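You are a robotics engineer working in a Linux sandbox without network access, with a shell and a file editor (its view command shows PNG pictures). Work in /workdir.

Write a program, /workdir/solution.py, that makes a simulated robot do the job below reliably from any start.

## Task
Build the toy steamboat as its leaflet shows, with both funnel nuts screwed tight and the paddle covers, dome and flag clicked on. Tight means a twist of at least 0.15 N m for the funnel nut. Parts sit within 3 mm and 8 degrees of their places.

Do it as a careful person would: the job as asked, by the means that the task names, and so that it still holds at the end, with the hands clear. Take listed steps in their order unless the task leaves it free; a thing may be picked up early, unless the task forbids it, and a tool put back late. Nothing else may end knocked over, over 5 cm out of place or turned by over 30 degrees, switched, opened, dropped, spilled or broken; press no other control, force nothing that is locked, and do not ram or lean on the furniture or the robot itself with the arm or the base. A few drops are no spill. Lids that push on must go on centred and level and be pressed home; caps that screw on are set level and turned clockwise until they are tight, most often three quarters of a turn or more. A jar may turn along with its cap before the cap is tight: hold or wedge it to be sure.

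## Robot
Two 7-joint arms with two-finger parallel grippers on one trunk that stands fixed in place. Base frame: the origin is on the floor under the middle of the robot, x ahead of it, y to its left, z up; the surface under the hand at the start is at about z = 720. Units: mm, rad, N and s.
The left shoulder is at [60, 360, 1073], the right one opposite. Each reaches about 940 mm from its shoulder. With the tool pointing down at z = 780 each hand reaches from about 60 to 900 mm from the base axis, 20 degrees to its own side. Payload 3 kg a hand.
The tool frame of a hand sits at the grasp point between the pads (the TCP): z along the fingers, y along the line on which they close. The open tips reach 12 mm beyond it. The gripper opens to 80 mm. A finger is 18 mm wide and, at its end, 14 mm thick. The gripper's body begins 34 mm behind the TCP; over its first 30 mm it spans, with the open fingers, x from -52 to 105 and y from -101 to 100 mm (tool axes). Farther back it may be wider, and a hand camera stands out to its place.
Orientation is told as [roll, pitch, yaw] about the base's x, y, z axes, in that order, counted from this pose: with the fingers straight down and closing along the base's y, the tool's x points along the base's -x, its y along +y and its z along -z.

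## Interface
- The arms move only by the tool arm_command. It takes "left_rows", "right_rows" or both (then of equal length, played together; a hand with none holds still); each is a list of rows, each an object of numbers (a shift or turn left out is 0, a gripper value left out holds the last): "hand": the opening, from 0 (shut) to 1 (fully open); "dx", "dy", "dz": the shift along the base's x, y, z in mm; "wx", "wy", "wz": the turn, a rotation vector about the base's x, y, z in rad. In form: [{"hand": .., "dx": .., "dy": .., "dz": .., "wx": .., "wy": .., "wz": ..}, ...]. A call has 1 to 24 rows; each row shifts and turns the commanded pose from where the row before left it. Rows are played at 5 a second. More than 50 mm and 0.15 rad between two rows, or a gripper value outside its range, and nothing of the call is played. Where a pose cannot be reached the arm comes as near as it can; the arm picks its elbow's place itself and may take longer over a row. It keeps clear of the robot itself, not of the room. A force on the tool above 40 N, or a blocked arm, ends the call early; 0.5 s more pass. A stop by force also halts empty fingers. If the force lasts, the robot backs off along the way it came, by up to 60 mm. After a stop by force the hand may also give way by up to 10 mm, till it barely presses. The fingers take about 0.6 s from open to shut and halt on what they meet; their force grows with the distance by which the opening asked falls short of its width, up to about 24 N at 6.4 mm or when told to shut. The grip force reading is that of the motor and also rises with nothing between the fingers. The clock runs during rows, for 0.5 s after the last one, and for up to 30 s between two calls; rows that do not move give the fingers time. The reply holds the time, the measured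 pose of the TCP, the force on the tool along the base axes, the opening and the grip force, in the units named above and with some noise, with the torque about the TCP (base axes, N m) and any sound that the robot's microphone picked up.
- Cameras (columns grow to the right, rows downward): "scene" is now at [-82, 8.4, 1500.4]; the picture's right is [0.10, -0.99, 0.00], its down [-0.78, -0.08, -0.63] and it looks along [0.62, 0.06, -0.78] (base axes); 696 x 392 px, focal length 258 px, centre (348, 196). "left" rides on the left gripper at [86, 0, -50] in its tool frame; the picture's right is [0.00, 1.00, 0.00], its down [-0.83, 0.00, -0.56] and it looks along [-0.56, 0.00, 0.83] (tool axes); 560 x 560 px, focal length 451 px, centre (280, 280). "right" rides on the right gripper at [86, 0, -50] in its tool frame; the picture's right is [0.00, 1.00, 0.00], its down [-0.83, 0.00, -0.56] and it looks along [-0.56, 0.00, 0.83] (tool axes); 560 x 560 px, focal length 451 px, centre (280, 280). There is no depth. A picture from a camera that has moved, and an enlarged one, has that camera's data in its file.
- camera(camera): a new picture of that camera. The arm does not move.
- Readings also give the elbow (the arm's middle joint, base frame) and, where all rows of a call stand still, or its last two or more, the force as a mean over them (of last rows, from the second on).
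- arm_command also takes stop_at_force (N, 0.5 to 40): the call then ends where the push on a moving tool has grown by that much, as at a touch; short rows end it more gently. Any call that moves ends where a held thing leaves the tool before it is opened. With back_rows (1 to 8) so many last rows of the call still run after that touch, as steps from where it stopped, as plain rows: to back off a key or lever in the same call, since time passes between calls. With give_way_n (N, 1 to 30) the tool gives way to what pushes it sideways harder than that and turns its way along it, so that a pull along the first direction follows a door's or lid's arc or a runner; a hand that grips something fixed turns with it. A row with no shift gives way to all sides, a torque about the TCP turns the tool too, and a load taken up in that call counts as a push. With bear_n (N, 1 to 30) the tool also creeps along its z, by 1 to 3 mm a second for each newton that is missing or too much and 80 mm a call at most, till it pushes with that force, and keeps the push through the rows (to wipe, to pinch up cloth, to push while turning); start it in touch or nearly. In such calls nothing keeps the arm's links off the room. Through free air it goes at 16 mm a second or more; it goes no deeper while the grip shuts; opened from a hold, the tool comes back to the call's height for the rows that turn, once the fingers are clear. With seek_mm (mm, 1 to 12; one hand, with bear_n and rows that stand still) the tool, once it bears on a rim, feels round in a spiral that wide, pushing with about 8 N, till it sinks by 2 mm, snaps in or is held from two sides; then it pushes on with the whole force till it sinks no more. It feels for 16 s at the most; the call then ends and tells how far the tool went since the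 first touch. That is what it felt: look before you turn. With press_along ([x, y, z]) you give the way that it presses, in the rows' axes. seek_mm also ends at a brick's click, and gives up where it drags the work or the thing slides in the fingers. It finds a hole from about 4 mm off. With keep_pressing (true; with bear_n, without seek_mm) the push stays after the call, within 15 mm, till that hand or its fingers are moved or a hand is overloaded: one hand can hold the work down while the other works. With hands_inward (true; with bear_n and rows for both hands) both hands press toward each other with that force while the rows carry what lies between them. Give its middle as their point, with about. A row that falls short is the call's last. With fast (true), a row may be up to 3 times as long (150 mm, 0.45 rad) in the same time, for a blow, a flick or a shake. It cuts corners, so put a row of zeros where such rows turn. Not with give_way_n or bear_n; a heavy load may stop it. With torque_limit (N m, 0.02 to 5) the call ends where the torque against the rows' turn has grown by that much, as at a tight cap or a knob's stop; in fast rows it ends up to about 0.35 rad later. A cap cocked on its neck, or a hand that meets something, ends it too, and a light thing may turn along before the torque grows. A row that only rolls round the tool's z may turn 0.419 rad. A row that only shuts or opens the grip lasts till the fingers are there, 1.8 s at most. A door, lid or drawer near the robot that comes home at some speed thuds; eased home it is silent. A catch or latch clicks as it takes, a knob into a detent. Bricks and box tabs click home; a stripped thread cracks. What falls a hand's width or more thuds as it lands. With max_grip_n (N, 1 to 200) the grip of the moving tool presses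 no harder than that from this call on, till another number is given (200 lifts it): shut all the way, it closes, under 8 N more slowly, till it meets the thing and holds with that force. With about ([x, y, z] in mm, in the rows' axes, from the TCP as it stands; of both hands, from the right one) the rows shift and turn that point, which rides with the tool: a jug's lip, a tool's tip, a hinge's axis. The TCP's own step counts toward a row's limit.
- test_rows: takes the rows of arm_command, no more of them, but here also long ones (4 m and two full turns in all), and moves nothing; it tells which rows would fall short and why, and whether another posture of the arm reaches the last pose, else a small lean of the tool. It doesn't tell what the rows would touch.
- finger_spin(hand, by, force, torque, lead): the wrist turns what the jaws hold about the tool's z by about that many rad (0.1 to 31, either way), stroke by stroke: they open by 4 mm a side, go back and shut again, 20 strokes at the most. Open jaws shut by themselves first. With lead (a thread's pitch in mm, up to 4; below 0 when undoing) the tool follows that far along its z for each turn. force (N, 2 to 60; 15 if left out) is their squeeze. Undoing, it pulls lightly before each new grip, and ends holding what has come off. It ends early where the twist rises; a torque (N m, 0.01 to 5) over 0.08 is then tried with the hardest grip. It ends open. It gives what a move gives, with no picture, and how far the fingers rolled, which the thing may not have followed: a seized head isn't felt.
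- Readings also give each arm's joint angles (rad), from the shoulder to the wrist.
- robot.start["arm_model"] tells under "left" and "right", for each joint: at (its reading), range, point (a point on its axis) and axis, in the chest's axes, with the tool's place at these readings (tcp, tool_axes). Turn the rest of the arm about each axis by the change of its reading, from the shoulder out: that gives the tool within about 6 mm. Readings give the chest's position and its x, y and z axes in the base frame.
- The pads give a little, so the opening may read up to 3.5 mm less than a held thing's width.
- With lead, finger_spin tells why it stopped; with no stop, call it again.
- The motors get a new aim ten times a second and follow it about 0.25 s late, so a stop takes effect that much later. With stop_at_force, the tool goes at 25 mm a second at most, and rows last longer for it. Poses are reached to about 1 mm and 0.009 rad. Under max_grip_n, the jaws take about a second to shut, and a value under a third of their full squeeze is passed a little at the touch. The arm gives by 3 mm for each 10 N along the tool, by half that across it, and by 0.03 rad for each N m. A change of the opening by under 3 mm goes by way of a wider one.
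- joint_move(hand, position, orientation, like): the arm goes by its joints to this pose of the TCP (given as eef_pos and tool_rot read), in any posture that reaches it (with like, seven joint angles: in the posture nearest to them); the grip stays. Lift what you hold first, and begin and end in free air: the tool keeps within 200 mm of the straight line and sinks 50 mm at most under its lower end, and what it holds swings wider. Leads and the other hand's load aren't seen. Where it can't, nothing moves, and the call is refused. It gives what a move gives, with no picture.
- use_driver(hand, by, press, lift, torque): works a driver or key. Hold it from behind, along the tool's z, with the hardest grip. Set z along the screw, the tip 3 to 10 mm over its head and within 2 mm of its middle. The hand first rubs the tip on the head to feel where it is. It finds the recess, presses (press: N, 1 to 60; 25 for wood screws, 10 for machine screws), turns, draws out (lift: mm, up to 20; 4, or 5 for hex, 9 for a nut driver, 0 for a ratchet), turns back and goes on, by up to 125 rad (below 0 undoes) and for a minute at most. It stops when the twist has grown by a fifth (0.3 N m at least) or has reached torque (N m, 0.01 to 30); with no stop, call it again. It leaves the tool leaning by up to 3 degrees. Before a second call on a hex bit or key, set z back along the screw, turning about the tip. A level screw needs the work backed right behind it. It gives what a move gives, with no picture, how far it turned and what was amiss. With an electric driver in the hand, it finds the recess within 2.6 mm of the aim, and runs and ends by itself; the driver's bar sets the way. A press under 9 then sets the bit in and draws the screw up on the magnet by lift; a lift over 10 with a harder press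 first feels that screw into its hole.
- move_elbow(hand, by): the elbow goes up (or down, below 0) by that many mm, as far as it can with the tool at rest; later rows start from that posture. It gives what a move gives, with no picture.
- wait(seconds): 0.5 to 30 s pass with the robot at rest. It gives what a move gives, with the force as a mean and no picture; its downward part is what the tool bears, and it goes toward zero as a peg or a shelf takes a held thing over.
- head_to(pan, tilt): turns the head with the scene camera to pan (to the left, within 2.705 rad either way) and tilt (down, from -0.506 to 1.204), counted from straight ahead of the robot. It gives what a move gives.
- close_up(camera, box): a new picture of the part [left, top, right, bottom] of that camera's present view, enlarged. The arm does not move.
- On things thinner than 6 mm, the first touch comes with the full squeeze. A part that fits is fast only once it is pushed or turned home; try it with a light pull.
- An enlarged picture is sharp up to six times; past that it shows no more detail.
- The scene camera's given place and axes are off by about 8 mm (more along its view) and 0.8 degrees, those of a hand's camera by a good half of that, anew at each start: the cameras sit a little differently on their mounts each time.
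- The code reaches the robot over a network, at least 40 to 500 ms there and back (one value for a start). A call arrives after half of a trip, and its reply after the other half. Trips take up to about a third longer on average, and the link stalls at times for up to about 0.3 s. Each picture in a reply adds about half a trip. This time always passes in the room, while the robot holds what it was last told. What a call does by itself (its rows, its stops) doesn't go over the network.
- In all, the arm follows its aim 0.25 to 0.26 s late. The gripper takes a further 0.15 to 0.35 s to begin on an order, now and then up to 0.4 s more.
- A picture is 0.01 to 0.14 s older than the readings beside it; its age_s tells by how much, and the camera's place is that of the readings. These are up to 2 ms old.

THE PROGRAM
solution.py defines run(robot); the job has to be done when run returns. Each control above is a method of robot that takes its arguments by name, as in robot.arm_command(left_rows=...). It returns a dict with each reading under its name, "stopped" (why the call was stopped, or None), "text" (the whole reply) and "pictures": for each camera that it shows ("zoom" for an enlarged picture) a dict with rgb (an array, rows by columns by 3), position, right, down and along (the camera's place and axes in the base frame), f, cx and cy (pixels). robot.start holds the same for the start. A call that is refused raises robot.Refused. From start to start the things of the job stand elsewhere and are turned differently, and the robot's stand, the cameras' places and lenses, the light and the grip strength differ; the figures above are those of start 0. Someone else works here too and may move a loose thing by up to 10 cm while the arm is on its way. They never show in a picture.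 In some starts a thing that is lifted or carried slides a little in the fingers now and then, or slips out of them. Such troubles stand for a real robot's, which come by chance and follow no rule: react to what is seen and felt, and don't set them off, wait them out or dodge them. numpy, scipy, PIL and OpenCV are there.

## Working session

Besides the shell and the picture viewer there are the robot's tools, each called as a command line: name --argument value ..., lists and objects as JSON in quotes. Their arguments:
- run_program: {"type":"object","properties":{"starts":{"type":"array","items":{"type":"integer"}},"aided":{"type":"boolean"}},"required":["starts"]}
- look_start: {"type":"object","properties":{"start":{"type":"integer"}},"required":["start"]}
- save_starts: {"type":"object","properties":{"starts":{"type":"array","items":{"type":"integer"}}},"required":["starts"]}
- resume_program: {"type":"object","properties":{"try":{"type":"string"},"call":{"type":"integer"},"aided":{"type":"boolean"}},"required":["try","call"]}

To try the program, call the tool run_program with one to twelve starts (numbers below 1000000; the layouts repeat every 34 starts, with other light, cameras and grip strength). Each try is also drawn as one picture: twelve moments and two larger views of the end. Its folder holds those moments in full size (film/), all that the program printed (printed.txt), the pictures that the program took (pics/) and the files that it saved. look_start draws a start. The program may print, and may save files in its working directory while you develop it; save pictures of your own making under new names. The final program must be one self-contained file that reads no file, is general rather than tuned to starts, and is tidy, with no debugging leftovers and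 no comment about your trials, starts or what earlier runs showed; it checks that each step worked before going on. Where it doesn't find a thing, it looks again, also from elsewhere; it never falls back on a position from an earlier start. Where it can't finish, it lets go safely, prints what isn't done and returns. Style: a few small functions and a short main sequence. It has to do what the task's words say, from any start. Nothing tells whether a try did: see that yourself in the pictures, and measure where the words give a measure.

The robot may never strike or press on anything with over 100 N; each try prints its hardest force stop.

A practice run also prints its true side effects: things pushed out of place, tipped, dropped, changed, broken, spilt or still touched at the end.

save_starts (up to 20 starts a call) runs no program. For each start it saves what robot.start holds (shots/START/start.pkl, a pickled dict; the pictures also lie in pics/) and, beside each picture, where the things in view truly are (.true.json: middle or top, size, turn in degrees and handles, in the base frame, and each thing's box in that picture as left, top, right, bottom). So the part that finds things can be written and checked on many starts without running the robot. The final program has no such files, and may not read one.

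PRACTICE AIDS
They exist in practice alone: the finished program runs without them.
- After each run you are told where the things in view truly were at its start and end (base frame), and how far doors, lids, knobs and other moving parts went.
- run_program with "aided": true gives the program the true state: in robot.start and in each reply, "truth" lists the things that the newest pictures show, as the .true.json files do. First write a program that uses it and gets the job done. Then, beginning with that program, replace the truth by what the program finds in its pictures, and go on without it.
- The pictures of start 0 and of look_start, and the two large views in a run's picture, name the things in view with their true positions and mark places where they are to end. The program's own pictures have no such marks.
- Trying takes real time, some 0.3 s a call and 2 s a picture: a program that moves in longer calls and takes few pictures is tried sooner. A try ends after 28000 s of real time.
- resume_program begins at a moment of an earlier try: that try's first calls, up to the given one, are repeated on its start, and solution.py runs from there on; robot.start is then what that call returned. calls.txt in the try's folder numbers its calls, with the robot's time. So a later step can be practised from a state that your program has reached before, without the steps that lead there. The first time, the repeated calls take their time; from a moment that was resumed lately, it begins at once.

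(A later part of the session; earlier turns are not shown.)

```bash
cd /workdir; cat src/d_arm.py src/e_plan.py
```

```text
# ---------------------------------------------------------------- the arms

class Trouble(Exception):
    """A step has not worked."""


FINGER = Shape(box(-9.5, 9.5, 0, 14, -12.5, 5, "hand"), box(-10.5, 10.5, 0, 25, 5, 35, "hand"))
CAMERA_IN_HAND = shift(-86, 0, 50) @ turn("y", -34.2)  # its -z is the line of sight
ROOM = 5  # by how much the open jaws are wider than a part, at least


def hand_pose(reply, side):
    return pose(reply[side + "_eef_pos"], Rotation.from_euler("xyz", reply[side + "_tool_rot"]).as_matrix())


class Arm:
    """One arm with its hand and camera. Poses are those of the hand, in the hull's frame."""

    def __init__(self, robot, side, frame):
        self.robot, self.side, self.sign = robot, side, 1 if side == "left" else -1
        self.camera, self.reading = Camera(robot, side, frame), robot.start
        self.shoulder = np.array([60, 360 * self.sign, 1073])
        self.aim = hand_pose(robot.start, side)  # where the motors are told to be, in the base frame
        self.sight, self.refused, self.heard = None, [], ""

    @property
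    def T(self):
        return inv(self.camera.frame) @ hand_pose(self.reading, self.side)

    @property
    def opening(self):
        return self.reading[self.side + "_opening"]

    @property
    def parking(self):
        return inv(self.camera.frame) @ shift(380, 600 * self.sign, 1080) @ turn("z", -20 * self.sign)

    def fingers(self, width=0):
        return [(FINGER, self.T @ turn("z", a) @ shift(y=max(self.opening, width) / 2)) for a in (0, 180)]

    def posture(self, T):
        """A pose as its place, its lean and its yaw in the base frame, and the yaw's offset from mid-range."""
        T = self.camera.frame @ T
        lean = unit(np.cross(UP, T[:3, 2])) * np.radians(angle(UP, T[:3, 2]))
        level = Rotation.from_rotvec(-lean).as_matrix() @ T[:3, :3]
        x, y, _ = apply(T, 200 * UP) - self.shoulder
        middle = np.arctan2(y, x) - self.sign * np.pi / 4
        twist = (np.arctan2(level[1, 0], level[0, 0]) - middle + np.pi) % (2 * np.pi) - np.pi
        return np.r_[T[:3, 3], lean[:2], middle + twist], twist

    def strain(self, T):
        """How awkward a pose is for this arm; infinite where it is out of reach."""
        lean = angle(UP, T[:3, 2])
        if lean > 66 or abs(T[2, 1]) > 0.45 or any(apart(T, U) < 12 for U in self.refused):
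            return np.inf
        twist, change, T = abs(np.degrees(self.posture(T)[1])), angle(T[:3, 0], self.T[:3, 0]), self.camera.frame @ T
        way = self.shoulder - apply(T, 207 * UP)
        reach = norm(way - 88 * unit(way - T[:3, 2] * (way @ T[:3, 2])))
        if twist > 150 or not 225 < reach < 715:
            return np.inf
        return (twist / 150) ** 4 + lean / 60 + max(0, 300 - reach, reach - 620) / 50 + min(change, 20) / 80

    def path(self, poses, mm, radians):
        """The poses with steps between them, turning the way that the wrist can go."""
        stops, path = [self.posture(T)[0] for T in poses], [poses[0]]
        for a, b in zip(stops, stops[1:]):
            count = int(max(norm((b - a)[:3]) / mm, (norm((b - a)[3:5]) + abs(b - a)[5]) / radians)) + 1
            for p in np.linspace(a, b, count + 1)[1:]:
                path.append(inv(self.camera.frame) @ nudge(np.r_[p[:5], 0]) @ turn("z", np.degrees(p[5])))
        return path

    def rows(self, poses, mm, radians):
        path, rows = [self.camera.frame @ T for T in self.path([inv(self.camera.frame) @ self.aim, *poses], mm, radians)], []
        for A, B in zip(path, path[1:]):
            step = np.r_[B[:3, 3] - A[:3, 3], step_of(B @ inv(A))[3:]]
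            rows.append(dict(zip(("dx", "dy", "dz", "wx", "wy", "wz"), step.tolist())))
        return rows

    def reaches(self, *poses):
        """Whether the arm can go through the poses; the first one that it can't reach is remembered."""
        for count in range(1, len(poses) + 1):
            reply = self.robot.test_rows(**{self.side + "_rows": self.rows(poses[:count], 400, 1.2)})
            if self.side + " hand would fall short" in reply:
                self.refused.append(poses[count - 1])
                return False
        return True

    def note(self, reply):
        self.reading, self.aim = reply, hand_pose(reply, self.side)
        self.heard += reply["text"]

    def command(self, rows, goal=None, **options):
        """Plays rows that lead to a goal; returns why they were stopped, if they were."""
        for k in range(0, len(rows), 24):
            self.note(self.robot.arm_command(**{self.side + "_rows": rows[k:k + 24]}, **options))
            if self.reading["stopped"]:
                return self.reading["stopped"]
        # A single arrival is off by chance; only a part of its error is worth making up for.
        if goal is not None and apart(goal, self.T) < 3:
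            self.aim = self.camera.frame @ goal @ nudge(0.35 * step_of(inv(goal) @ self.T))

    def move(self, *poses, opening=None):
        rows = self.rows(poses, 45, 0.14)
        if opening is not None:
            rows[0]["hand"] = min(opening / 80, 1)
        stopped = self.command(rows + [{}], poses[-1])
        if stopped or apart(self.T, poses[-1]) > 8:
            raise Trouble(f"the {self.side} arm did not arrive ({stopped})")

    def feel(self, T, force, mm=4):
        """Goes gently to a pose, or till it touches something; returns whether it did."""
        return bool(self.command(self.rows([T], mm, 0.05), T, stop_at_force=force))

    def centre(self, T):
        """Goes gently to a pose, and tries again while it is off sideways."""
        for _ in range(5):
            if self.feel(T, 5) or norm((self.T - T)[:2, 3]) < 0.5:
                return

    def seek(self, force):
        """Feels round for the hole under what the hand holds."""
        self.command([{}] * 3, bear_n=force, seek_mm=3, press_along=[0, 0, -1])

    def grip(self, opening):
        self.command([{"hand": min(opening / 80, 1)}, {}, {}], inv(self.camera.frame) @ self.aim)


# ---------------------------------------------------------------- planning grasps and paths

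def hand_boxes(opening):
    """The half of the hand on its +y side, as the low and the high corners of boxes."""
    w = opening / 2
    boxes = np.array([(-9, w, -12, 9, w + 14, 5), (-9, w, 5, 9, w + 19.5, 13), (-10, w, 13, 10, w + 25, 35),
                      (-20, 0, 34.5, 20, 100, 105), (20, 0, 44.5, 54, 17, 105), (-107, 0, 49, -73, 14, 95),
                      (-77, 0, 69, -20, 6, 95), (-50, 0, 105, 50, 100, 300)])
    return boxes[:, :3], boxes[:, 3:]


def gap(T, opening, cloud):
    """How near the hand at pose T comes to the points, up to 20 mm."""
    low, high = hand_boxes(opening)
    points = apply(inv(T), cloud).astype(np.float32)
    points[:, 1] = abs(points[:, 1])
    points = points[((points > low.min(0) - 20) & (points < high.max(0) + 20)).all(1)][:, None]
    return norm(np.maximum(np.maximum(low - points, points - high), 0), axis=2).min(initial=20)


def near(cloud, T):
    return cloud[(norm(cloud[:, :2] - T[:2, 3], axis=1) < 190) & (cloud[:, 2] > T[2, 3] - 30)]


def height(T, opening):
    """How near the hand at pose T comes to the floor."""
    low, high = hand_boxes(opening)
    corners = np.concatenate([np.where(pick, low, high) for pick in product((0, 1), (0, 1), [1])])
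    corners = apply(T, np.r_[corners, corners * [1, -1, 1]])
    return (corners[:, 2] - floor_under(corners)).min()


@cache
def grasps(kind):
    """The hand's poses in the part's frame, as (cost, pose, width), the best first."""
    found = []
    for rank, (pinch, width) in enumerate(kind.pinches):
        for pitch, yaw in product((0, 12, 25, 40, 52, 64, 90, -12, -25, -40, -52, -64, -90), (0, 180)[:1 + (kind.spins == 1)]):
            grasp = pinch @ turn("z", yaw) @ turn("y", pitch) @ shift(z=8)
            if gap(grasp, width + ROOM + 2, kind.shape.cloud) > 2:
                found.append((0.3 * rank + abs(pitch) / 20, grasp, width))
    return sorted(found, key=lambda grasp: grasp[0])


def twins(kind, T):
    """The poses in which a part would look as it does at T, apart from flips."""
    if kind.spins:
        return [T @ turn("z", a) for a in range(0, 360, 360 // kind.spins)]
    x, y, _ = T[2, :3] if abs(T[2, 2]) < 0.999 else T[0, :3]
    return [T @ turn("z", np.degrees(np.arctan2(y, x)) + a) for a in range(0, 360, 15)]


def flipped(kind, T):
    return T @ pose(kind.shape.middle) @ turn("x", 180) @ pose(-kind.shape.middle)


def best_hold(arm, grasp, opening, poses, cloud, slide=0, limit=np.inf):
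    """Of the part's poses the one where the hand has the most ease and room: (cost, part's pose, hand's rise)."""
    best = limit, None, 0
    for strain, T in sorted(((arm.strain(T @ grasp), T) for T in poses), key=lambda s: s[0]):
        for rise in np.arange(slide, -1, -1) if strain + 0.15 < best[0] else ():
            hand = shift(z=rise) @ T @ grasp
            if height(hand, opening) < 1 or (room := gap(hand, opening, cloud)) < 0.7:
                break
            cost = strain + rise / 5 + 1.5 / room
            if cost < best[0] and gap(hand @ shift(z=25), opening, cloud) > 0.7:
                best = cost, T, rise
    return best if best[1] is not None else (np.inf, None, 0)


def jaws(T, width, cloud):
    """How wide to open round a part: as wide as there is room for."""
    enough = min(gap(T, width + ROOM, cloud), 4)
    return next(width + more for more in (16, 12, 8, ROOM) if gap(T, width + more, cloud) >= enough)


def route(arm, goal, opening, cloud, load):
    """The lowest way to the goal that keeps the hand, and the points that it carries, clear of the cloud."""
    start, tree = arm.T, cKDTree(cloud)

    def clear(T):
        carried = apply(T, load)
        return (height(T, opening) > 12 and gap(T, opening, cloud) > 12 and tree.query(carried, distance_upper_bound=15)[0]
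                .min(initial=15) > 10 and (carried[:, 2] - floor_under(carried)).min(initial=15) > 10)

    def raised(T, z):
        return shift(z=max(0, z - T[2, 3])) @ T

    for a, b in sorted(product(range(0, 301, 30), repeat=2), key=lambda z: sum(z) + max(z) / 9):
        way = [raised(start, a), raised(goal, b)]
        if min(a - start[2, 3], b - goal[2, 3]) > -30 and all(map(clear, arm.path(way, 20, 0.15)[1:-1])):
            return way + [goal]
    return [raised(start, 300), raised(goal, 300), goal]
```

```bash
cd /workdir; cat src/f_job.py
```

```text
# ---------------------------------------------------------------- the job

@dataclass(eq=False)
class Part:
    kind: Kind
    T: np.ndarray
    seated: bool = False


@dataclass
class Plan:
    """An arm takes a part that lies at `start` with this grasp and sets it down in a seat, at `end`."""
    arm: Arm
    grasp: np.ndarray
    width: float
    start: np.ndarray
    seat: Seat
    end: np.ndarray


class Job:
    """What is known of the table, and the steps that are done on it."""

    def __init__(self, robot):
        frame = shift(600, 0, 764) @ turn("z", -90)
        self.robot, self.head = robot, Camera(robot, "scene", frame)
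        self.arms = [Arm(robot, side, frame) for side in ("right", "left")]
        self.parts, self.leaflet, self.cloths = [], None, np.zeros((0, 3))
        self.fixed = FIXTURES.cloud[FIXTURES.cloud[:, 2] > floor_under(FIXTURES.cloud * [1.01, 1.01, 1]) + 0.5]
        self.busy = self.held = self.grasp = None

    def things(self, but=None):
        return [(LEAFLET.shape, self.leaflet)] + [(p.kind.shape, p.T) for p in self.parts if p is not but]

    def cloud(self, but=None):
        return np.concatenate([self.fixed] + [apply(T, shape.cloud[::1 + 8 * (shape is LEAFLET.shape)])
                                              for shape, T in self.things(but)])

    def look(self, arm, part=None, width=0):
        view = arm.camera.look()
        view.blockers = arm.fingers(width) + [(FIXTURES, np.eye(4))] + self.things(part)
        return view

    def travel(self, arm, goal, opening=None):
        if self.busy not in (None, arm):
            self.park()
        self.busy = arm
        load = apply(inv(self.grasp), self.held.kind.shape.cloud[::3]) if self.held else np.zeros((0, 3))
        arm.move(*route(arm, goal, max(arm.opening, opening or 0), self.cloud(self.held), load), opening=opening)

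    def park(self):
        if self.busy:
            self.travel(self.busy, self.busy.parking)
        self.busy = None

    # Looking round.

    def find_hull(self):
        for arm in self.arms:
            arm.move(arm.parking)
        self.robot.head_to(pan=0, tilt=0.8)
        head, wide = self.head, self.head.look()
        head.tint = np.full(3, 150 / np.median(wide.rgb.max(2)))
        for x, y in ((0, 0), (-300, 0), (300, 0), (0, -150), (0, 200)):
            view = head.close_up(wide, list(product((x - 400, x + 400), (y - 220, y + 230), [-15])))
            spots = [view.ground(pixel, 0) for _, _, pixel in sorted(seeds(view, HULL), key=lambda seed: -seed[0])[:3]]
            found = [recognise(view, HULL, [pose(p) @ turn("z", a) @ shift(-40) for a in range(0, 360, 12)]) for p in spots]
            best, T = max(found, key=lambda f: f[0], default=(0, None))
            if best > 0.35:
                break
        else:
            raise Trouble("the hull is not in sight")
        head.frame = head.frame @ T
        head.calibrate([view], FIXTURES, (6, 4, 3, 2, 1.2, 1))
        head.balance([view])
        for arm in self.arms:
            arm.camera.frame = head.frame
        view = head.close_up(wide, list(product((-400, 450), (60, 330), (TABLE, 120))))
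        stands = [shift(x, 150, TABLE) @ turn("z", a) for a in range(-28, 29, 4) for x in (-40, 80)]
        self.leaflet = recognise(view, LEAFLET, stands, (2, 2, 0.01, 0.01, 0.01, 1))[1]
        self.leaflet[1, 3] = max(self.leaflet[1, 3], 122)  # It stands clear of the board.

    def collect(self, views, kinds):
        """Looks in the views for the missing parts of these kinds."""
        for kind in kinds:
            missing = sum(seat.kind is kind for seat in SEATS) - sum(part.kind is kind for part in self.parts)
            for view in views:
                view.blockers = [b for b in view.blockers if b[0] is FINGER] + [(FIXTURES, np.eye(4))] + self.things()
            if missing:
                self.parts += [Part(kind, T) for _, T in search(views, kind, missing)]

    def survey(self):
        """Finds the loose parts anew, with the arms out of the way."""
        self.park()
        self.parts, wide = [part for part in self.parts if part.seated], self.head.look()
        self.collect([self.head.close_up(wide, list(product((x, x + 380), (y, y + 290), (TABLE, -10))))
                      for x in (-470, -160, 150) for y in (-310, -70)], SEARCH_ORDER)

    def look_at(self, arm, point, distance, yaw, tilt, part=None):
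        """Turns the hand's camera to a point, from this far and tilted so far from straight down."""
        self.travel(arm, pose(point) @ turn("yz", (-tilt, yaw)) @ shift(z=distance) @ inv(CAMERA_IN_HAND), opening=80)
        return self.look(arm, part)

    def calibrate(self, arm):
        """Shows the hull to a hand's camera from several sides."""
        camera, views, offsets = arm.camera, [], []
        ahead = -np.degrees(step_of(camera.frame)[5])
        for x, distance, yaw, tilt in ((40, 340, 5, 35), (20, 290, 80, 50), (40, 320, 165, 20), (20, 230, 90, 10)):
            views.append(self.look_at(arm, (x, 0, 0), distance, ahead - arm.sign * yaw, tilt))
            views[-1].blockers = arm.fingers() + self.things()
            offsets.append((camera.frame @ arm.T @ CAMERA_IN_HAND - views[-1].told)[:3, 3])
        camera.offset = np.mean(offsets, 0)
        camera.frame = camera.frame @ fit(views[0], HULL.shape, np.eye(4), (20, 14, 10, 7, 5), (25, 25, 10, 0.01, 0.01, 0.03))[0]
        arm.sight = camera.calibrate(views, HULL.shape, (8, 6, 4, 3, 1.5, 0.8, 0.5, 0.4))
        camera.balance(views)

    # Taking a part.

    def plan(self, part, seats):
        """The easiest way to take a part to one of the seats, or None."""
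        kind, best, cheapest, cloud = part.kind, None, np.inf, self.cloud(part)
        here, there = near(cloud, part.T), [near(cloud, seat.T) for seat in seats]
        starts = twins(kind, part.T) + (twins(kind, flipped(kind, part.T)) if kind.flips else [])
        for (cost, grasp, width), arm in product(grasps(kind), self.arms):
            cost += 0.3 * (arm is not self.busy) + 12 * max(0, 0.55 - arm.sight)
            if cost > cheapest:
                continue
            take, start, _ = best_hold(arm, grasp, width + ROOM, starts, here, 0, cheapest - cost)
            for rank, (seat, cloud) in enumerate(zip(seats, there)):
                so_far = cost + take + rank / 10
                if so_far < cheapest and (seat.fastening != "screw" or grasp[2, 2] > 0.999):
                    put, end, _ = best_hold(arm, grasp, width + ROOM, twins(kind, seat.T), cloud, seat.slide, cheapest - so_far)
                    if so_far + put < cheapest:
                        cheapest, best = so_far + put, Plan(arm, grasp, width, start, seat, end)
        return best

    def spare_seats(self, part):
        """Free spots where a part can be stood upright, the nearest first."""
        shape, tree = part.kind.shape, cKDTree(self.cloud(part)[self.cloud(part)[:, 2] > BOARD + 2][:, :2])
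        spots = [(x, y, BOARD) for x in range(-200, 281, 30) for y in range(-200, -99, 25)]
        spots = [p for p in spots if tree.query(p[:2])[0] > norm(shape.corners[:, :2], axis=1).max() + 25]
        spots.sort(key=lambda p: norm(p - part.T[:3, 3]))
        return [Seat(part.kind, pose(p) @ turn("z", a), 0) for p in spots[:4] for a in range(0, 360 * part.kind.spins and 360 // part.kind.spins or 1, 30)]

    def refit(self, view, part):
        """Brings a loose part's pose up to date from a near view; raises if the part is not there."""
        kind, middle = part.kind, apply(part.T, part.kind.shape.middle)
        found = [recognise(view, kind, [part.T])]
        if found[0][0] < SURE + 0.15:
            found += [(s * 0.95, T) for s, T in search([view], kind, 1)]
        best, T = max(found, key=lambda f: f[0])
        if best < LIKELY:
            self.parts.remove(part)
            raise Trouble(f"the {kind.name} is no longer where it was")
        part.T = fit(view, kind.shape, T, (1.2, 0.7, 0.4))[0]

    def approach(self, part, seat):
        """Brings a hand over the part and sees it from there; returns the plan for it."""
        seen = False
        for _ in range(10):
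            plan = self.plan(part, [seat]) or self.plan(part, self.spare_seats(part))
            if not plan and seen:
                raise Trouble(f"there is no way to grasp the {part.kind.name}")
            if not plan:
                arm = self.arms[int(part.T[0, 3] < 20)]
                self.refit(self.look_at(arm, apply(part.T, part.kind.shape.middle), 230, 90 - 20 * arm.sign, 25, part), part)
                seen = True
                continue
            arm, hand, end = plan.arm, plan.start @ plan.grasp, plan.end @ plan.grasp
            if seen and arm is self.busy and apart(arm.T, hand @ shift(z=50)) < 18:
                return plan
            if arm.reaches(hand @ shift(z=50), hand, shift(z=40) @ hand, shift(z=plan.seat.lead + 25) @ end, end):
                self.travel(arm, hand @ shift(z=50), opening=jaws(hand, plan.width, self.cloud(part)))
                self.refit(self.look(arm, part), part)
                seen = True
        raise Trouble(f"no hand gets over the {part.kind.name}")

    def take(self, part, plan):
        arm, hand = plan.arm, plan.start @ plan.grasp
        opening = jaws(hand, plan.width, self.cloud(part))
        if abs(arm.opening - opening) > 2:
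            arm.grip(opening)
        arm.centre(hand @ shift(z=30)) if opening < plan.width + 10 else arm.feel(hand @ shift(z=30), 6)
        if arm.feel(hand, 6) and apart(arm.T, hand) > 3:
            arm.refused.append(hand)
            raise Trouble(f"the hand met something on its way to the {part.kind.name}")
        # The jaws will centre the part and square it.
        self.grasp = plan.grasp @ nudge(step_of(inv(hand) @ arm.T) * [1, 0, 1, 0, 1, 0])
        arm.grip(0)
        if not -5 < arm.opening - plan.width < 2.5:
            arm.grip(opening)
            raise Trouble(f"the jaws did not close on the {part.kind.name}")
        self.held = part
        arm.feel(shift(z=20) @ arm.T, 15, mm=5)

    # Setting it down.

    def check_grasp(self, arm, width):
        """Sees how the part now sits between the fingers."""
        part, shape = self.held, self.held.kind.shape
        if arm.opening < width - 7:
            self.held = None
            self.parts.remove(part)
            raise Trouble(f"the {part.kind.name} slipped out of the fingers")
        view, hand, fits = self.look(arm, part, width), arm.T, []
        for slip in [np.eye(4)] + [shift(z=-mm) @ turn("y", a) for mm, a in product((0, 3, 6), (0, 10, -10))][1:]:
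            grasp = self.grasp @ inv(slip)
            T, support = fit(view, shape, hand @ inv(grasp), (2, 1.2, 0.8, 0.5, 0.3), (2, 0.3, 2, 0.01, 0.03, 0.01), grasp)
            fits.append((support + 0.05 * (not fits), T))
        part.T = max(fits, key=lambda f: f[0])[1]
        self.grasp = inv(part.T) @ hand

    def hover(self, plan):
        """Carries the held part to just over its seat; returns its pose in the seat and how high to let it go."""
        arm, seat, cloud = plan.arm, plan.seat, near(self.cloud(self.held), plan.seat.T)
        for count in range(4):
            _, end, rise = best_hold(arm, self.grasp, plan.width + ROOM, twins(seat.kind, seat.T), cloud, seat.slide)
            if end is None:
                raise Trouble(f"the {seat.kind.name} sits askew in the fingers")
            over = shift(z=max(seat.lead, rise) + 16) @ end @ self.grasp
            if count and apart(arm.T, over) < 7:
                return end, rise
            self.travel(arm, over)
            self.check_grasp(arm, plan.width)
        raise Trouble(f"the {seat.kind.name} keeps shifting in the fingers")

    def lower(self, plan, end, rise):
        """Feels the held part on to its mate and down; returns how high over its seat it then is."""
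        arm, seat = plan.arm, plan.seat

        def above():
            return (arm.T @ inv(self.grasp))[2, 3] - end[2, 3]

        arm.centre(shift(z=max(seat.lead + 3, rise)) @ end @ self.grasp)
        if rise < seat.lead + 3:
            arm.feel(shift(z=rise or -3) @ end @ self.grasp, 5, mm=2.5)
        for _ in range(2):
            if above() > rise + (14 if seat.fastening == "screw" else 3):
                arm.seek(8)
                if above() > rise + 2:
                    arm.feel(shift(z=(rise or -3) - above()) @ arm.T, 8, mm=2.5)
        return above()

    def fasten(self, plan):
        arm = plan.arm
        if plan.seat.fastening == "click":
            arm.feel(shift(z=-12) @ arm.T, 25, mm=1.5)
        if plan.seat.fastening == "screw":
            for _ in range(3):
                arm.note(self.robot.finger_spin(hand=arm.side, by=25, force=20, torque=0.22, lead=1.5))
                if "tight" in arm.reading["text"] or "twist" in arm.reading["text"]:
                    break

    def let_go(self, arm, width):
        self.held.T = arm.T @ inv(self.grasp)
        arm.grip(min(jaws(arm.T, width, self.cloud(self.held)), width + 8))
        self.held = None
        arm.move(arm.T @ shift(z=45))

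    def inspect(self, arm, part, seat, end):
        """Sees where the part that was let go has come to rest."""
        view = self.look(arm, part)
        part.T = max((fit(view, part.kind.shape, T) for T in (end, part.T)), key=lambda f: f[1])[0]
        part.seated = seat in SEATS

    def recover(self):
        arm = self.busy
        if self.held:
            self.let_go(arm, arm.opening)
        arm.move(arm.T @ shift(z=40))

    def place(self, seat):
        for _ in range(5):
            try:
                if not any(part.kind is seat.kind and not part.seated for part in self.parts):
                    self.survey()
                part = next(part for part in self.parts if part.kind is seat.kind and not part.seated)
                plan = self.approach(part, seat)
                self.take(part, plan)
                end, rise = self.hover(plan)
                self.lower(plan, end, rise)
                self.fasten(plan)
                self.let_go(plan.arm, plan.width)
                self.inspect(plan.arm, part, plan.seat, end)
                if part.seated:
                    return
            except Trouble as trouble:
                print(trouble)
                self.recover()


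def run(robot):
    job = Job(robot)
    job.find_hull()
    job.survey()
    for arm in job.arms:
        job.calibrate(arm)
    for seat in SEATS:
        job.place(seat)
    job.park()
```

```bash
cd /workdir; cat src/c_see.py; cat dev/hook.py; cat build.sh
```

```text
# ---------------------------------------------------------------- seeing

SURE, LIKELY = 0.52, 0.25  # scores of a sighting


class Camera:
    """One camera, with the corrections that make its pictures agree with the hull."""

    def __init__(self, robot, name, frame):
        self.robot, self.name = robot, name
        self.frame, self.mount, self.lens, self.tint = frame, np.eye(4), 1.0, np.ones(3)
        self.offset = np.zeros(3)  # from the place that a picture tells to the one that the arm's reading gives

    def look(self):
        return View(self, self.robot.camera(camera=self.name)["pictures"][self.name])

    def close_up(self, view, points):
        """An enlarged picture of the part of the view that holds these points."""
        pixels = np.clip(view.pixel(points), 0, view.size)
        corners = [float(u) for u in (*pixels.min(0), *pixels.max(0))]
        return View(self, self.robot.close_up(camera=self.name, box=corners)["pictures"]["zoom"])

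    def calibrate(self, views, shape, reaches):
        """Fits the hull's place, the camera's mount and its lens; returns the share of edges that agree."""
        sigma = np.r_[[50] * 3, [0.2] * 3, [6] * 3, [0.012] * 3, 0.004]
        for reach in reaches:
            rows = []
            for view in views:
                points, pixels, across = view.outline(shape, np.eye(4), 700)
                own, push, seen = view.jacobian(np.eye(4), points, across)
                J = np.c_[own, -push, -np.cross(seen, push), ((pixels - view.centre) * across).sum(1)]
                rows.append(view.evidence(J, points, pixels, across, reach))
            step, support = align(rows, reach, np.r_[np.zeros(6), step_of(self.mount), self.lens - 1], sigma)
            self.frame, self.mount = self.frame @ nudge(step[:6]), self.mount @ nudge(step[6:12])
            self.lens *= 1 + step[12]
        return support

    def balance(self, views):
        """Sets the white balance and the gain by the grey board."""
        grid = np.array(list(product(range(-230, 310, 15), range(-230, 80, 15), [BOARD])))
        grid = grid[floor_under(grid) == BOARD]
        colour = np.median(np.concatenate([sample(v.rgb, v.pixel(grid[v.sees(grid)])) for v in views]), 0)
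        self.tint = 135 / colour


def sample(image, pixels):
    """The image's values at these pixels, and zero outside of it."""
    values = cv2.remap(image, pixels.reshape(-1, pixels.shape[-2], 2).astype(np.float32), None, cv2.INTER_LINEAR)
    return values.reshape(pixels.shape[:-1] + image.shape[2:])


class View:
    """A picture; blockers are the shapes, with their poses, that may hide things in it."""

    def __init__(self, camera, picture):
        axes = np.array([picture["right"], picture["down"], picture["along"]]).T
        self.camera, self.told = camera, pose(picture["position"], Rotation.from_matrix(axes).as_matrix())
        self.told_f, self.centre = picture["f"], np.array([picture["cx"], picture["cy"]]) - 0.5
        self.rgb, self.size = picture["rgb"], np.array(picture["rgb"].shape[1::-1])
        self.blockers, self.maps = [], {}

    @property
    def T(self):
        return inv(self.camera.frame) @ pose(self.camera.offset) @ self.told @ self.camera.mount

    @property
    def f(self):
        return self.told_f * self.camera.lens

    def eye(self, T=np.eye(4)):
        return (inv(T) @ self.T)[:3, 3]

    def pixel(self, points):
        q = apply(inv(self.T), points)
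        return q[..., :2] / np.maximum(q[..., 2:], 1) * self.f + self.centre

    def ground(self, pixels, z):
        """Where the rays of these pixels meet the level z."""
        rays = np.insert((np.asarray(pixels) - self.centre) / self.f, 2, 1, axis=-1) @ self.T[:3, :3].T
        return self.eye() + rays * (z - self.eye()[2]) / np.minimum(rays[..., 2:], -1e-3)

    def scale(self, points):
        """Pixels to the mm."""
        return self.f / np.maximum(apply(inv(self.T), points)[..., 2], 10)

    def margin(self, point):
        pixel = self.pixel(point)
        return np.minimum(pixel, self.size - pixel).min()

    def sees(self, points):
        pixels = self.pixel(points)
        seen = ((pixels > 2) & (pixels < self.size - 3)).all(1)
        for shape, T in self.blockers:
            rays, middle = unit(points - self.eye()), apply(T, shape.middle) - self.eye()
            near = seen & (norm(np.cross(rays, middle), axis=1) < shape.radius)
            if near.any():
                seen[near] = ~shape.hides(self.eye(T), apply(inv(T), points[near]))
        return seen

    def outline(self, shape, T, count):
        """The shape's edge points that this view shows, their pixels and the directions across them."""
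        points, ways = shape.outline(self.eye(T), count)
        seen = self.sees(apply(T, points))
        points, ways = points[seen], ways[seen]
        pixels = self.pixel(apply(T, points))
        return points, pixels, unit(self.pixel(apply(T, points + 0.1 * ways)) - pixels)[:, ::-1] * [1, -1]

    def jacobian(self, T, points, across):
        """Pixel shifts across the edges for small moves of a thing in its own frame, and along the camera's axes."""
        M = inv(self.T) @ T
        seen = apply(M, points)
        push = np.c_[across, -(across * seen[:, :2]).sum(1) / seen[:, 2]] * self.f / seen[:, 2:]
        own = push @ M[:3, :3]
        return np.c_[own, np.cross(points, own)], push, seen

    @cached_property
    def slopes(self):
        image = cv2.GaussianBlur(np.sqrt(self.rgb.astype(np.float32) * 255), (0, 0), 1.2)
        return [cv2.Sobel(image, -1, 1 - k, k, scale=0.15) for k in (0, 1)]

    @cached_property
    def colours(self):
        image = cv2.GaussianBlur(self.rgb, (0, 0), 0.8) * (self.camera.tint / 255).astype(np.float32)
        return cv2.split(cv2.cvtColor(image, cv2.COLOR_RGB2HSV))

    def likeness(self, paint):
        """How like the paint each pixel is, from 0 to 1."""
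        if paint not in self.maps:
            (h, s, v), (hue, spread, s0, s1, v0, v1) = self.colours, PAINTS[paint]
            misses = [(abs((h - hue + 180) % 360 - 180) - spread) / 4, (s0 - s) / 0.08, (s - s1) / 0.08,
                      (v0 - v) / 0.08, (v - v1) / 0.08]
            self.maps[paint] = np.clip(1 - np.max(misses, 0), 0, 1)
        return self.maps[paint]

    def unexplained(self):
        """A mask of the pixels that show no blocker, but for the floors among them."""
        mask = np.ones(self.size[::-1], np.uint8)
        for shape, T in self.blockers:
            faces = apply(T, shape.faces)
            pixels = np.round(self.pixel(faces)).astype(np.int32)
            for i in np.argsort(faces[:, :, 2].min(1)):
                cv2.fillConvexPoly(mask, pixels[i], int(shape.paints[i] in ("grey", "deck")))
        return cv2.erode(mask, np.ones((7, 7)))

    def contrast(self, pixels, across):
        """How strong the picture's edges are across these directions, and how clean (0 to 1)."""
        gx, gy = (sample(slope, pixels) for slope in self.slopes)
        nx, ny = across[..., :1].astype(np.float32), across[..., 1:].astype(np.float32)
        power = norm(gx * nx + gy * ny, axis=-1)
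        clean = np.maximum(power - 1.5 * norm(gx * ny - gy * nx, axis=-1), 0) ** 2
        return power, clean / (clean + 4)

    def evidence(self, J, points, pixels, across, reach):
        """For each edge point, in mm: its row of J, the offsets of the best picture edges, their strengths, a pixel."""
        size = 1 / self.scale(points)[:, None]
        if not len(points):
            return J, np.zeros((0, 4)), np.zeros((0, 4)), size
        steps = np.arange(-(span := int(max(2.5 * reach / np.median(size), 2)) + 2), span + 1)
        power, clean = self.contrast(pixels[:, None] + steps[:, None] * across[:, None], across[:, None])
        a, b, c = power[:, :-2], power[:, 1:-1], power[:, 2:]
        strength = clean[:, 1:-1] * ((b > a) & (b >= c))
        offset = steps[1:-1] + np.clip((c - a) / (2 * (2 * b - a - c) + 1e-6), -1, 1)
        best = np.argsort(-strength, 1)[:, :4]
        return J * size, np.take_along_axis(offset, best, 1) * size, np.take_along_axis(strength, best, 1), size


def align(rows, reach, drift, sigma):
    """The step that lays edge points on the picture edges near them, and the share of them that then agree.

    The parameters are held to where they began (drift is how far they have come) by their standard deviations.
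    """
    J, offset, strength, size = (np.concatenate(column) for column in zip(*rows))
    step = np.zeros(len(drift))
    if len(J) < 10:
        return step, 0.0
    hold = (np.median(size) / sigma) ** 2 * len(J) / 50
    for width in np.geomspace(reach, reach / 2.5, 6):
        gap = offset - (J @ step)[:, None]
        near = strength * np.exp(-0.5 * (gap / np.maximum(width, 0.7 * size)) ** 2)
        total = near.sum(1) + 1e-9
        weight, gap = total / (total + 0.25), (near * gap).sum(1) / total
        step += np.linalg.solve((J.T * weight) @ J + np.diag(hold), J.T @ (weight * gap) - hold * (drift + step))
    return step, weight.mean()


def fit(view, shape, T, reaches=(3, 2, 1.2, 0.7, 0.4), sigma=(3, 3, 3, 0.15, 0.15, 0.15), pivot=None):
    """Moves a shape from pose T on to the picture's edges; returns its pose and the share of edges that agree.

    Sigma tells how freely it shifts along and turns about the axes of a pivot, which is its middle by default.
    """
    start, pivot = T, pose(shape.middle) if pivot is None else pivot
    for reach in reaches:
        points, pixels, across = view.outline(shape, T, 200)
        J = view.jacobian(T @ pivot, apply(inv(pivot), points), across)[0]
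        rows = [view.evidence(J, apply(T, points), pixels, across, reach)]
        step, support = align(rows, reach, step_of(inv(start @ pivot) @ T @ pivot), np.array(sigma))
        T = T @ pivot @ nudge(step) @ inv(pivot)
    return T, support


def score(view, kind, T, shifts=np.zeros((1, 2))):
    """How well the picture shows the thing at pose T, for each of some shifts in pixels."""
    shape, eye = kind.shape, view.eye(T)
    points, faces = shape.probes
    normals, paints = shape.normals[faces], shape.paints[faces]
    # White and steel walls take the colour of their surroundings.
    telling = ~np.isin(paints, ("white", "steel")) | (normals @ T[2, :3] > 0.6)
    seen = telling & ((unit(eye - points) * normals).sum(1) > 0.2)
    seen[seen] = ~shape.hides(eye, points[seen])
    whole = seen.sum()
    seen[seen] = view.sees(apply(T, points[seen]))
    _, rim, across = view.outline(shape, T, 70)
    if len(rim) < 10 or seen.sum() < max(3, 0.3 * whole):
        return np.zeros(len(shifts))
    inside = view.pixel(apply(T, points)) + shifts[:, None]
    colour = sum(sample(view.likeness(paint), inside[:, seen & (paints == paint)]).sum(1)
                 for paint in set(paints[seen])) / seen.sum()
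    corners, ways = view.pixel(apply(T, shape.corners)), np.c_[np.cos(np.arange(19) / 3), np.sin(np.arange(19) / 3)]
    halo = corners[(corners @ ways.T).argmax(0)] + ways * 3 * view.scale(T[:3, 3])
    edges = view.contrast(rim + shifts[:, None], across)[1].mean(1)
    spill = 1 - edges if kind.paint == "steel" else sample(view.likeness(kind.paint), halo + shifts[:, None]).mean(1)
    return colour * (1 - spill) * (0.3 + edges) / 1.3 * (seen.sum() / whole) ** 0.25


def seeds(view, kind):
    """Unexplained patches of the kind's paint and size, as (strength, view, pixel)."""
    patch = view.likeness(kind.paint) * view.unexplained()
    if kind.paint == "steel":
        odd = cv2.absdiff(view.rgb, cv2.medianBlur(view.rgb, 75)) * view.camera.tint
        patch = patch * np.clip(odd.max(2) / 20 - 0.6, 0, 1)
    size = 0.17 * np.sqrt(kind.shape.areas.sum()) * view.scale(view.ground(view.size / 2, BOARD))
    k = min(1, 3 / size)
    small = cv2.resize(patch, None, fx=k, fy=k, interpolation=cv2.INTER_AREA)
    blob = cv2.GaussianBlur(small, (0, 0), size * k) - cv2.GaussianBlur(small, (0, 0), 2 * size * k)
    rows, columns = np.nonzero((blob == cv2.dilate(blob, np.ones((7, 7)))) & (blob > 0.02))
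    pixels = (np.c_[columns, rows] + 0.5) / k - 0.5
    on_table = (abs(view.ground(pixels, BOARD)[:, :2] - [30, 20]) < [540, 315]).all(1)
    margin = np.minimum(np.minimum(pixels, view.size - pixels).min(1) / (4 * size), 1)
    return [(s, view, p) for s, p in zip((blob[rows, columns] * margin)[on_table], pixels[on_table])]


def attitudes(kind):
    """The ways that a loose part may lie: first the level ones, then leaning, on its side and upside down."""
    spins = range(0, 360 // kind.spins, 30) if kind.spins else [0]
    rolls = range(0, 360 // kind.spins, 45) if kind.spins else [0]
    others = [turn("zxz", (roll, 25, way)) for roll in rolls for way in range(0, 360, 90)]
    others += [turn("zxz", (roll, 90, way)) for roll in rolls for way in range(0, 360 >> kind.flips, 30)]
    others += [turn("xz", (180, spin)) for spin in spins if not kind.flips]
    return [turn("z", spin) for spin in spins], others


def rest(view, shape, attitude, pixel):
    """The pose of a shape that stands on the floor with its middle at the pixel."""
    R = attitude[:3, :3]
    corners = (shape.corners - shape.middle) @ R.T
    foot = corners[corners[:, 2] < corners[:, 2].min() + 3].mean(0)
    for level in sorted({TABLE, *(floor[4] for floor in FLOORS)}, reverse=True):
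        middle = view.ground(pixel, level - corners[:, 2].min())
        if floor_under((middle + foot)[None])[0] >= level:
            return pose(middle - R @ shape.middle, R)


def recognise(view, kind, poses, loose=(1, 1, 1, 1, 1, 1)):
    """Slides the poses over the picture and fits the best of them; returns the best score and pose."""
    shape, found, bare = kind.shape, [], copy(view)
    bare.blockers = []
    for T in poses:
        middle = apply(T, shape.middle)
        shifts = np.array(list(product(np.linspace(-0.6, 0.6, 11), repeat=2))) * shape.radius * view.scale(middle)
        scores = score(bare, kind, T, shifts)
        place = view.ground(view.pixel(middle) + shifts[scores.argmax()], middle[2])
        found.append((scores.max(), pose(place - middle) @ T))
    found.sort(key=lambda f: -f[0])
    reaches, fitted = np.geomspace(shape.radius / 7, 0.6, 5), [(0, poses[0])]
    for first, T in found[:4]:
        if first > max(0.1, 0.7 * found[0][0]):
            T, support = fit(view, shape, T, reaches, np.repeat([min(shape.radius / 4, 30), 0.25], 3) * loose)
            fitted.append((score(view, kind, T)[0] * np.sqrt(support), T))
    return max(fitted, key=lambda f: f[0])


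def identify(view, kind, pixel):
    """The score and the pose of the part that best explains the picture round a pixel."""
    shape, far = kind.shape, view.scale(view.ground(pixel, BOARD)) < 2
    level, others = ([rest(view, shape, A, pixel) for A in group] for group in attitudes(kind))
    best, T = recognise(view, kind, level, (1, 1, 1, 0.05, 0.05, 1) if far else (1,) * 6)
    if best < SURE + 0.15:
        other, U = recognise(view, kind, others)
        if other * (0.75 if U[2, 2] < -0.5 else 0.93) > best:
            best, T = other, U
    # From afar, the floor tells the distance better than the size does.
    return best, rest(view, shape, T, view.pixel(apply(T, shape.middle))) if far else T


def search(views, kind, count):
    """The likeliest places of so many parts of this kind in the views, as (score, pose)."""
    shape, tried, found = kind.shape, [], []
    for home in kind.homes:
        view = max(views, key=lambda v: v.margin(apply(home, shape.middle)))
        T, _ = fit(view, shape, home, (3, 2, 1.2), (1, 1, 0.5, 0.03, 0.03, 0.03))
        found.append((score(view, kind, T)[0] * 1.3, T))
    patches = sorted((seed for view in views for seed in seeds(view, kind)), key=lambda seed: -seed[0])
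    for strength, view, pixel in patches:
        place = view.ground(pixel, BOARD + 10)
        sure = [apply(T, shape.middle) for s, T in found if s > SURE]
        if len(sure) >= count or len(tried) == 8 or strength < patches[0][0] / 8:
            break
        if all(norm(place - p) > 12 for p in tried) and all(norm(place - p) > shape.radius for p in sure):
            tried.append(place)
            found.append(identify(view, kind, pixel))
    kept = []
    for s, T in sorted(found, key=lambda f: -f[0]):
        if s > LIKELY and all(norm(apply(T, shape.middle) - apply(U, shape.middle)) > 0.7 * shape.radius for _, U in kept):
            kept.append((s, T))
    return kept[:count]




# ================================================================ DEV HOOK (not part of the final program)
import pickle as _pk, time as _tm, traceback as _tb, os as _os, sys as _sy
np.set_printoptions(suppress=True, precision=1, linewidth=200)
import builtins as _b
def print(*a, **k):
    _b.print(*a, **k)
    if "file" not in k: _b.print("PRINT", *a, file=_LOG, flush=True)
_LOG, _IMS, _N = open("log.txt", "w"), [], [0]
def _p(*a):
    print(*a, file=_LOG, flush=True)
def _f(T):
    s = step_of(T); return "[%.1f %.1f %.1f | %.1f %.1f %.1f]" % (*s[:3], *np.degrees(s[3:]))
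def _draw(v, shape, T, text, size=200):
    im = np.ascontiguousarray(v.rgb[:, :, ::-1]); U = v.outline(shape, T, 120)[1]
    C = v.pixel(apply(T, shape.corners)); c = (C.max(0) + C.min(0)) / 2; h = min((C.max(0) - C.min(0)).max() * .7, 330); o = c - h; k = size / (2 * h)
    im = cv2.warpAffine(im, np.array([[k, 0, -k * o[0]], [0, k, -k * o[1]]]), (size, size), flags=cv2.INTER_AREA)
    for u in (U - o) * k: cv2.circle(im, tuple(np.round(u * 8).astype(int)), 5, (0, 255, 0), -1, cv2.LINE_AA, 3)
    text = "%d %s" % (len(_IMS), text)
    cv2.putText(im, text, (2, 12), 0, .42, (0, 0, 0), 3); cv2.putText(im, text, (2, 12), 0, .42, (0, 255, 255), 1)
    _IMS.append(im); cv2.imwrite("o%03d.jpg" % (len(_IMS) - 1), im)
class _Spy:
    def __init__(s, robot): s.r = robot; s.start = robot.start; s.Refused = robot.Refused; s.job = None
    def __getattr__(s, name):
        def call(**kw):
            r = getattr(s.r, name)(**kw); _N[0] += 1
            if name in ("camera", "close_up", "head_to"): return r
            if name == "test_rows":
                for k in r:
                    if "fall short" in k: _p("   #%d test_rows" % _N[0], k, str(r[k])[:200])
                return r
            side = kw.get("hand") or ("left" if "left_rows" in kw else "right")
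            arm = [a for a in s.job.arms if a.side == side][0]; old, arm.reading = arm.reading, r
            opts = {k: v for k, v in kw.items() if not k.endswith("_rows") and k != "hand"}
            extra = {k: v for k, v in r.items() if "mean force" not in k and k not in s.start and k not in ("pictures", "truth") and "joints allow" not in k and "arm_model" != k}
            held = " part " + _f(arm.T @ inv(s.job.grasp)) if s.job.held else " " + _f(arm.T)
            _p("   #%d %.0fs %s %s%s F%s o%.1f" % (_N[0], r["time_s"], side[0], name if name != "arm_command" else len(kw[side + "_rows"]), held, np.array(r[side + "_force"]) @ arm.camera.frame[:3, :3], r[side + "_opening"]),
               opts or "", (r["stopped"] or "")[:90], extra or "")
            arm.reading = old
            if name == "finger_spin" or "seek_mm" in kw or "click" in r["text"]: _p("      TEXT", " / ".join(l for l in r["text"].split("\n") if not l.startswith(("left_", "right_", "chest", "head", "time")))[:700])
            return r
        return call
_last = {}
def _wrap(cls, name, after):
    old = getattr(cls, name)
    def new(self, *a, **k):
        before = a[1].T.copy() if len(a) > 1 and isinstance(a[1], Part) else self.grasp
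        r = old(self, *a, **k); after(self, r, before, *a); return r
    setattr(cls, name, new)
def _keep(self, r, b, *a): _last["view"] = r
def _sup(v, part): return fit(v, part.kind.shape, part.T, (.4,))[1]
def _refit(self, r, b, view, part):
    _p(" refit", part.kind.name, _f(part.T), "moved", norm(apply(b, part.kind.shape.middle) - apply(part.T, part.kind.shape.middle)).round(1), "score %.2f sup %.2f" % (score(view, part.kind, part.T)[0], _sup(view, part)), "img", len(_IMS))
    _draw(view, part.kind.shape, part.T, "see " + part.kind.name)
def _grasp(self, r, b, arm, width):
    v, part = _last["view"], self.held
    bl = v.blockers; v.blockers = [x for x in bl if x[0] is not FIXTURES] + [(part.kind.shape, part.T)]
    H, q = fit(v, HULL.shape, np.eye(4), (1.5, .8, .5, .4), (1, 1, 1, .003, .003, .003)); v.blockers = bl
    c = apply(H, part.T[:3, 3] * [1, 1, 0]) - part.T[:3, 3] * [1, 1, 0]
    _p(" in hand", part.kind.name, "slip", _f(inv(self.grasp) @ b), "sup %.2f" % _sup(v, part), "hull off", c.round(2), "%.2f" % q, "img", len(_IMS))
    _draw(v, part.kind.shape, part.T, "held")
def _inspect(self, r, b, arm, part, seat, end):
    v = _last["view"]; b = end
    _p(" INSPECT", part.kind.name, "off", _f(inv(b) @ part.T), "sup %.2f" % _sup(v, part), part.seated, "img", len(_IMS)); _draw(v, part.kind.shape, part.T, "set")
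def _survey(self, r, b):
    _p("survey:", "; ".join("%s %s t%d" % (p.kind.name, p.T[:3, 3].round(), angle(p.T[:3, 2], UP)) for p in self.parts if not p.seated))
def _calib(self, r, b, arm):
    c = arm.camera; _p("calib", arm.side, "%.2f" % arm.sight, _f(c.frame), _f(c.mount), "%.4f" % c.lens, c.tint.round(2).tolist())
for _n, _a in (("look", _keep), ("refit", _refit), ("check_grasp", _grasp), ("inspect", _inspect), ("survey", _survey), ("calibrate", _calib)):
    _wrap(Job, _n, _a)
def _state(job):
    cam = lambda c: (c.frame, c.mount, c.lens, c.tint, c.offset)
    return dict(head=cam(job.head), arms=[(cam(a.camera), a.sight) for a in job.arms], leaflet=job.leaflet, cloths=job.cloths, busy=job.busy and job.busy.side,
                parts=[(p.kind.name, p.T, p.seated) for p in job.parts])
def _load(job, st):
    job.head.frame, job.head.mount, job.head.lens, job.head.tint, job.head.offset = st["head"]
    for a, (c, q) in zip(job.arms, st["arms"]):
        a.camera.frame, a.camera.mount, a.camera.lens, a.camera.tint, a.camera.offset = c; a.sight = q
        if a.side == st["busy"]: job.busy = a
    job.leaflet, job.cloths = st["leaflet"], st["cloths"]
    job.parts = [Part([k for k in SEARCH_ORDER if k.name == n][0], T, s) for n, T, s in st["parts"]]
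_init, _place, _run = Job.__init__, Job.place, run
def _new_init(self, robot):
    _init(self, robot); robot.job = self
def _new_place(self, seat):
    k = SEATS.index(seat)
    if k < _FROM or k >= _TO: return True
    _p("== seat", k, seat.kind.name, "after call", _N[0], "cpu %.0f" % _tm.process_time()); _pk.dump(_state(self), open("state%02d.pkl" % k, "wb"))
    if "_probe" in globals() and _probe(self): raise SystemError("probe done")
    return _place(self, seat)
Job.__init__, Job.place = _new_init, _new_place
def run(robot):
    global _FROM, _TO
    _FROM, _TO = globals().get("_SPANS", {}).get(robot.start["right_eef_pos"][0], (_FROM, _TO))
    if _STATE:
        import base64
        Job.find_hull = lambda self: _load(self, _pk.loads(base64.b64decode(_STATE)))
        Job.calibrate = lambda self, arm: None
        real = Job.survey
        def once(self): Job.survey = real
        Job.survey = once
    try:
        _run(_Spy(robot))
    except Exception:
        _p(_tb.format_exc()); _b.print(_tb.format_exc()[-150:])
    _p("end cpu %.0f" % _tm.process_time())
#!/bin/bash
# build.sh final | build.sh dev [to] | build.sh resume RUN_DIR SEAT [to]
cd /workdir; cat src/*.py > solution.py
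[ "$1" = final ] && exit
if [ "$1" = resume ]; then
  printf '\n_STATE="%s"\n_FROM,_TO=%s,%s\n' "$(base64 -w0 runs/$2/state$(printf %02d $3).pkl)" $3 ${4:-99} >> solution.py; grep "^== seat $3 " runs/$2/log.txt
else printf '\n_STATE=None\n_FROM,_TO=0,%s\n' ${2:-99} >> solution.py; fi
cat dev/hook.py >> solution.py
```

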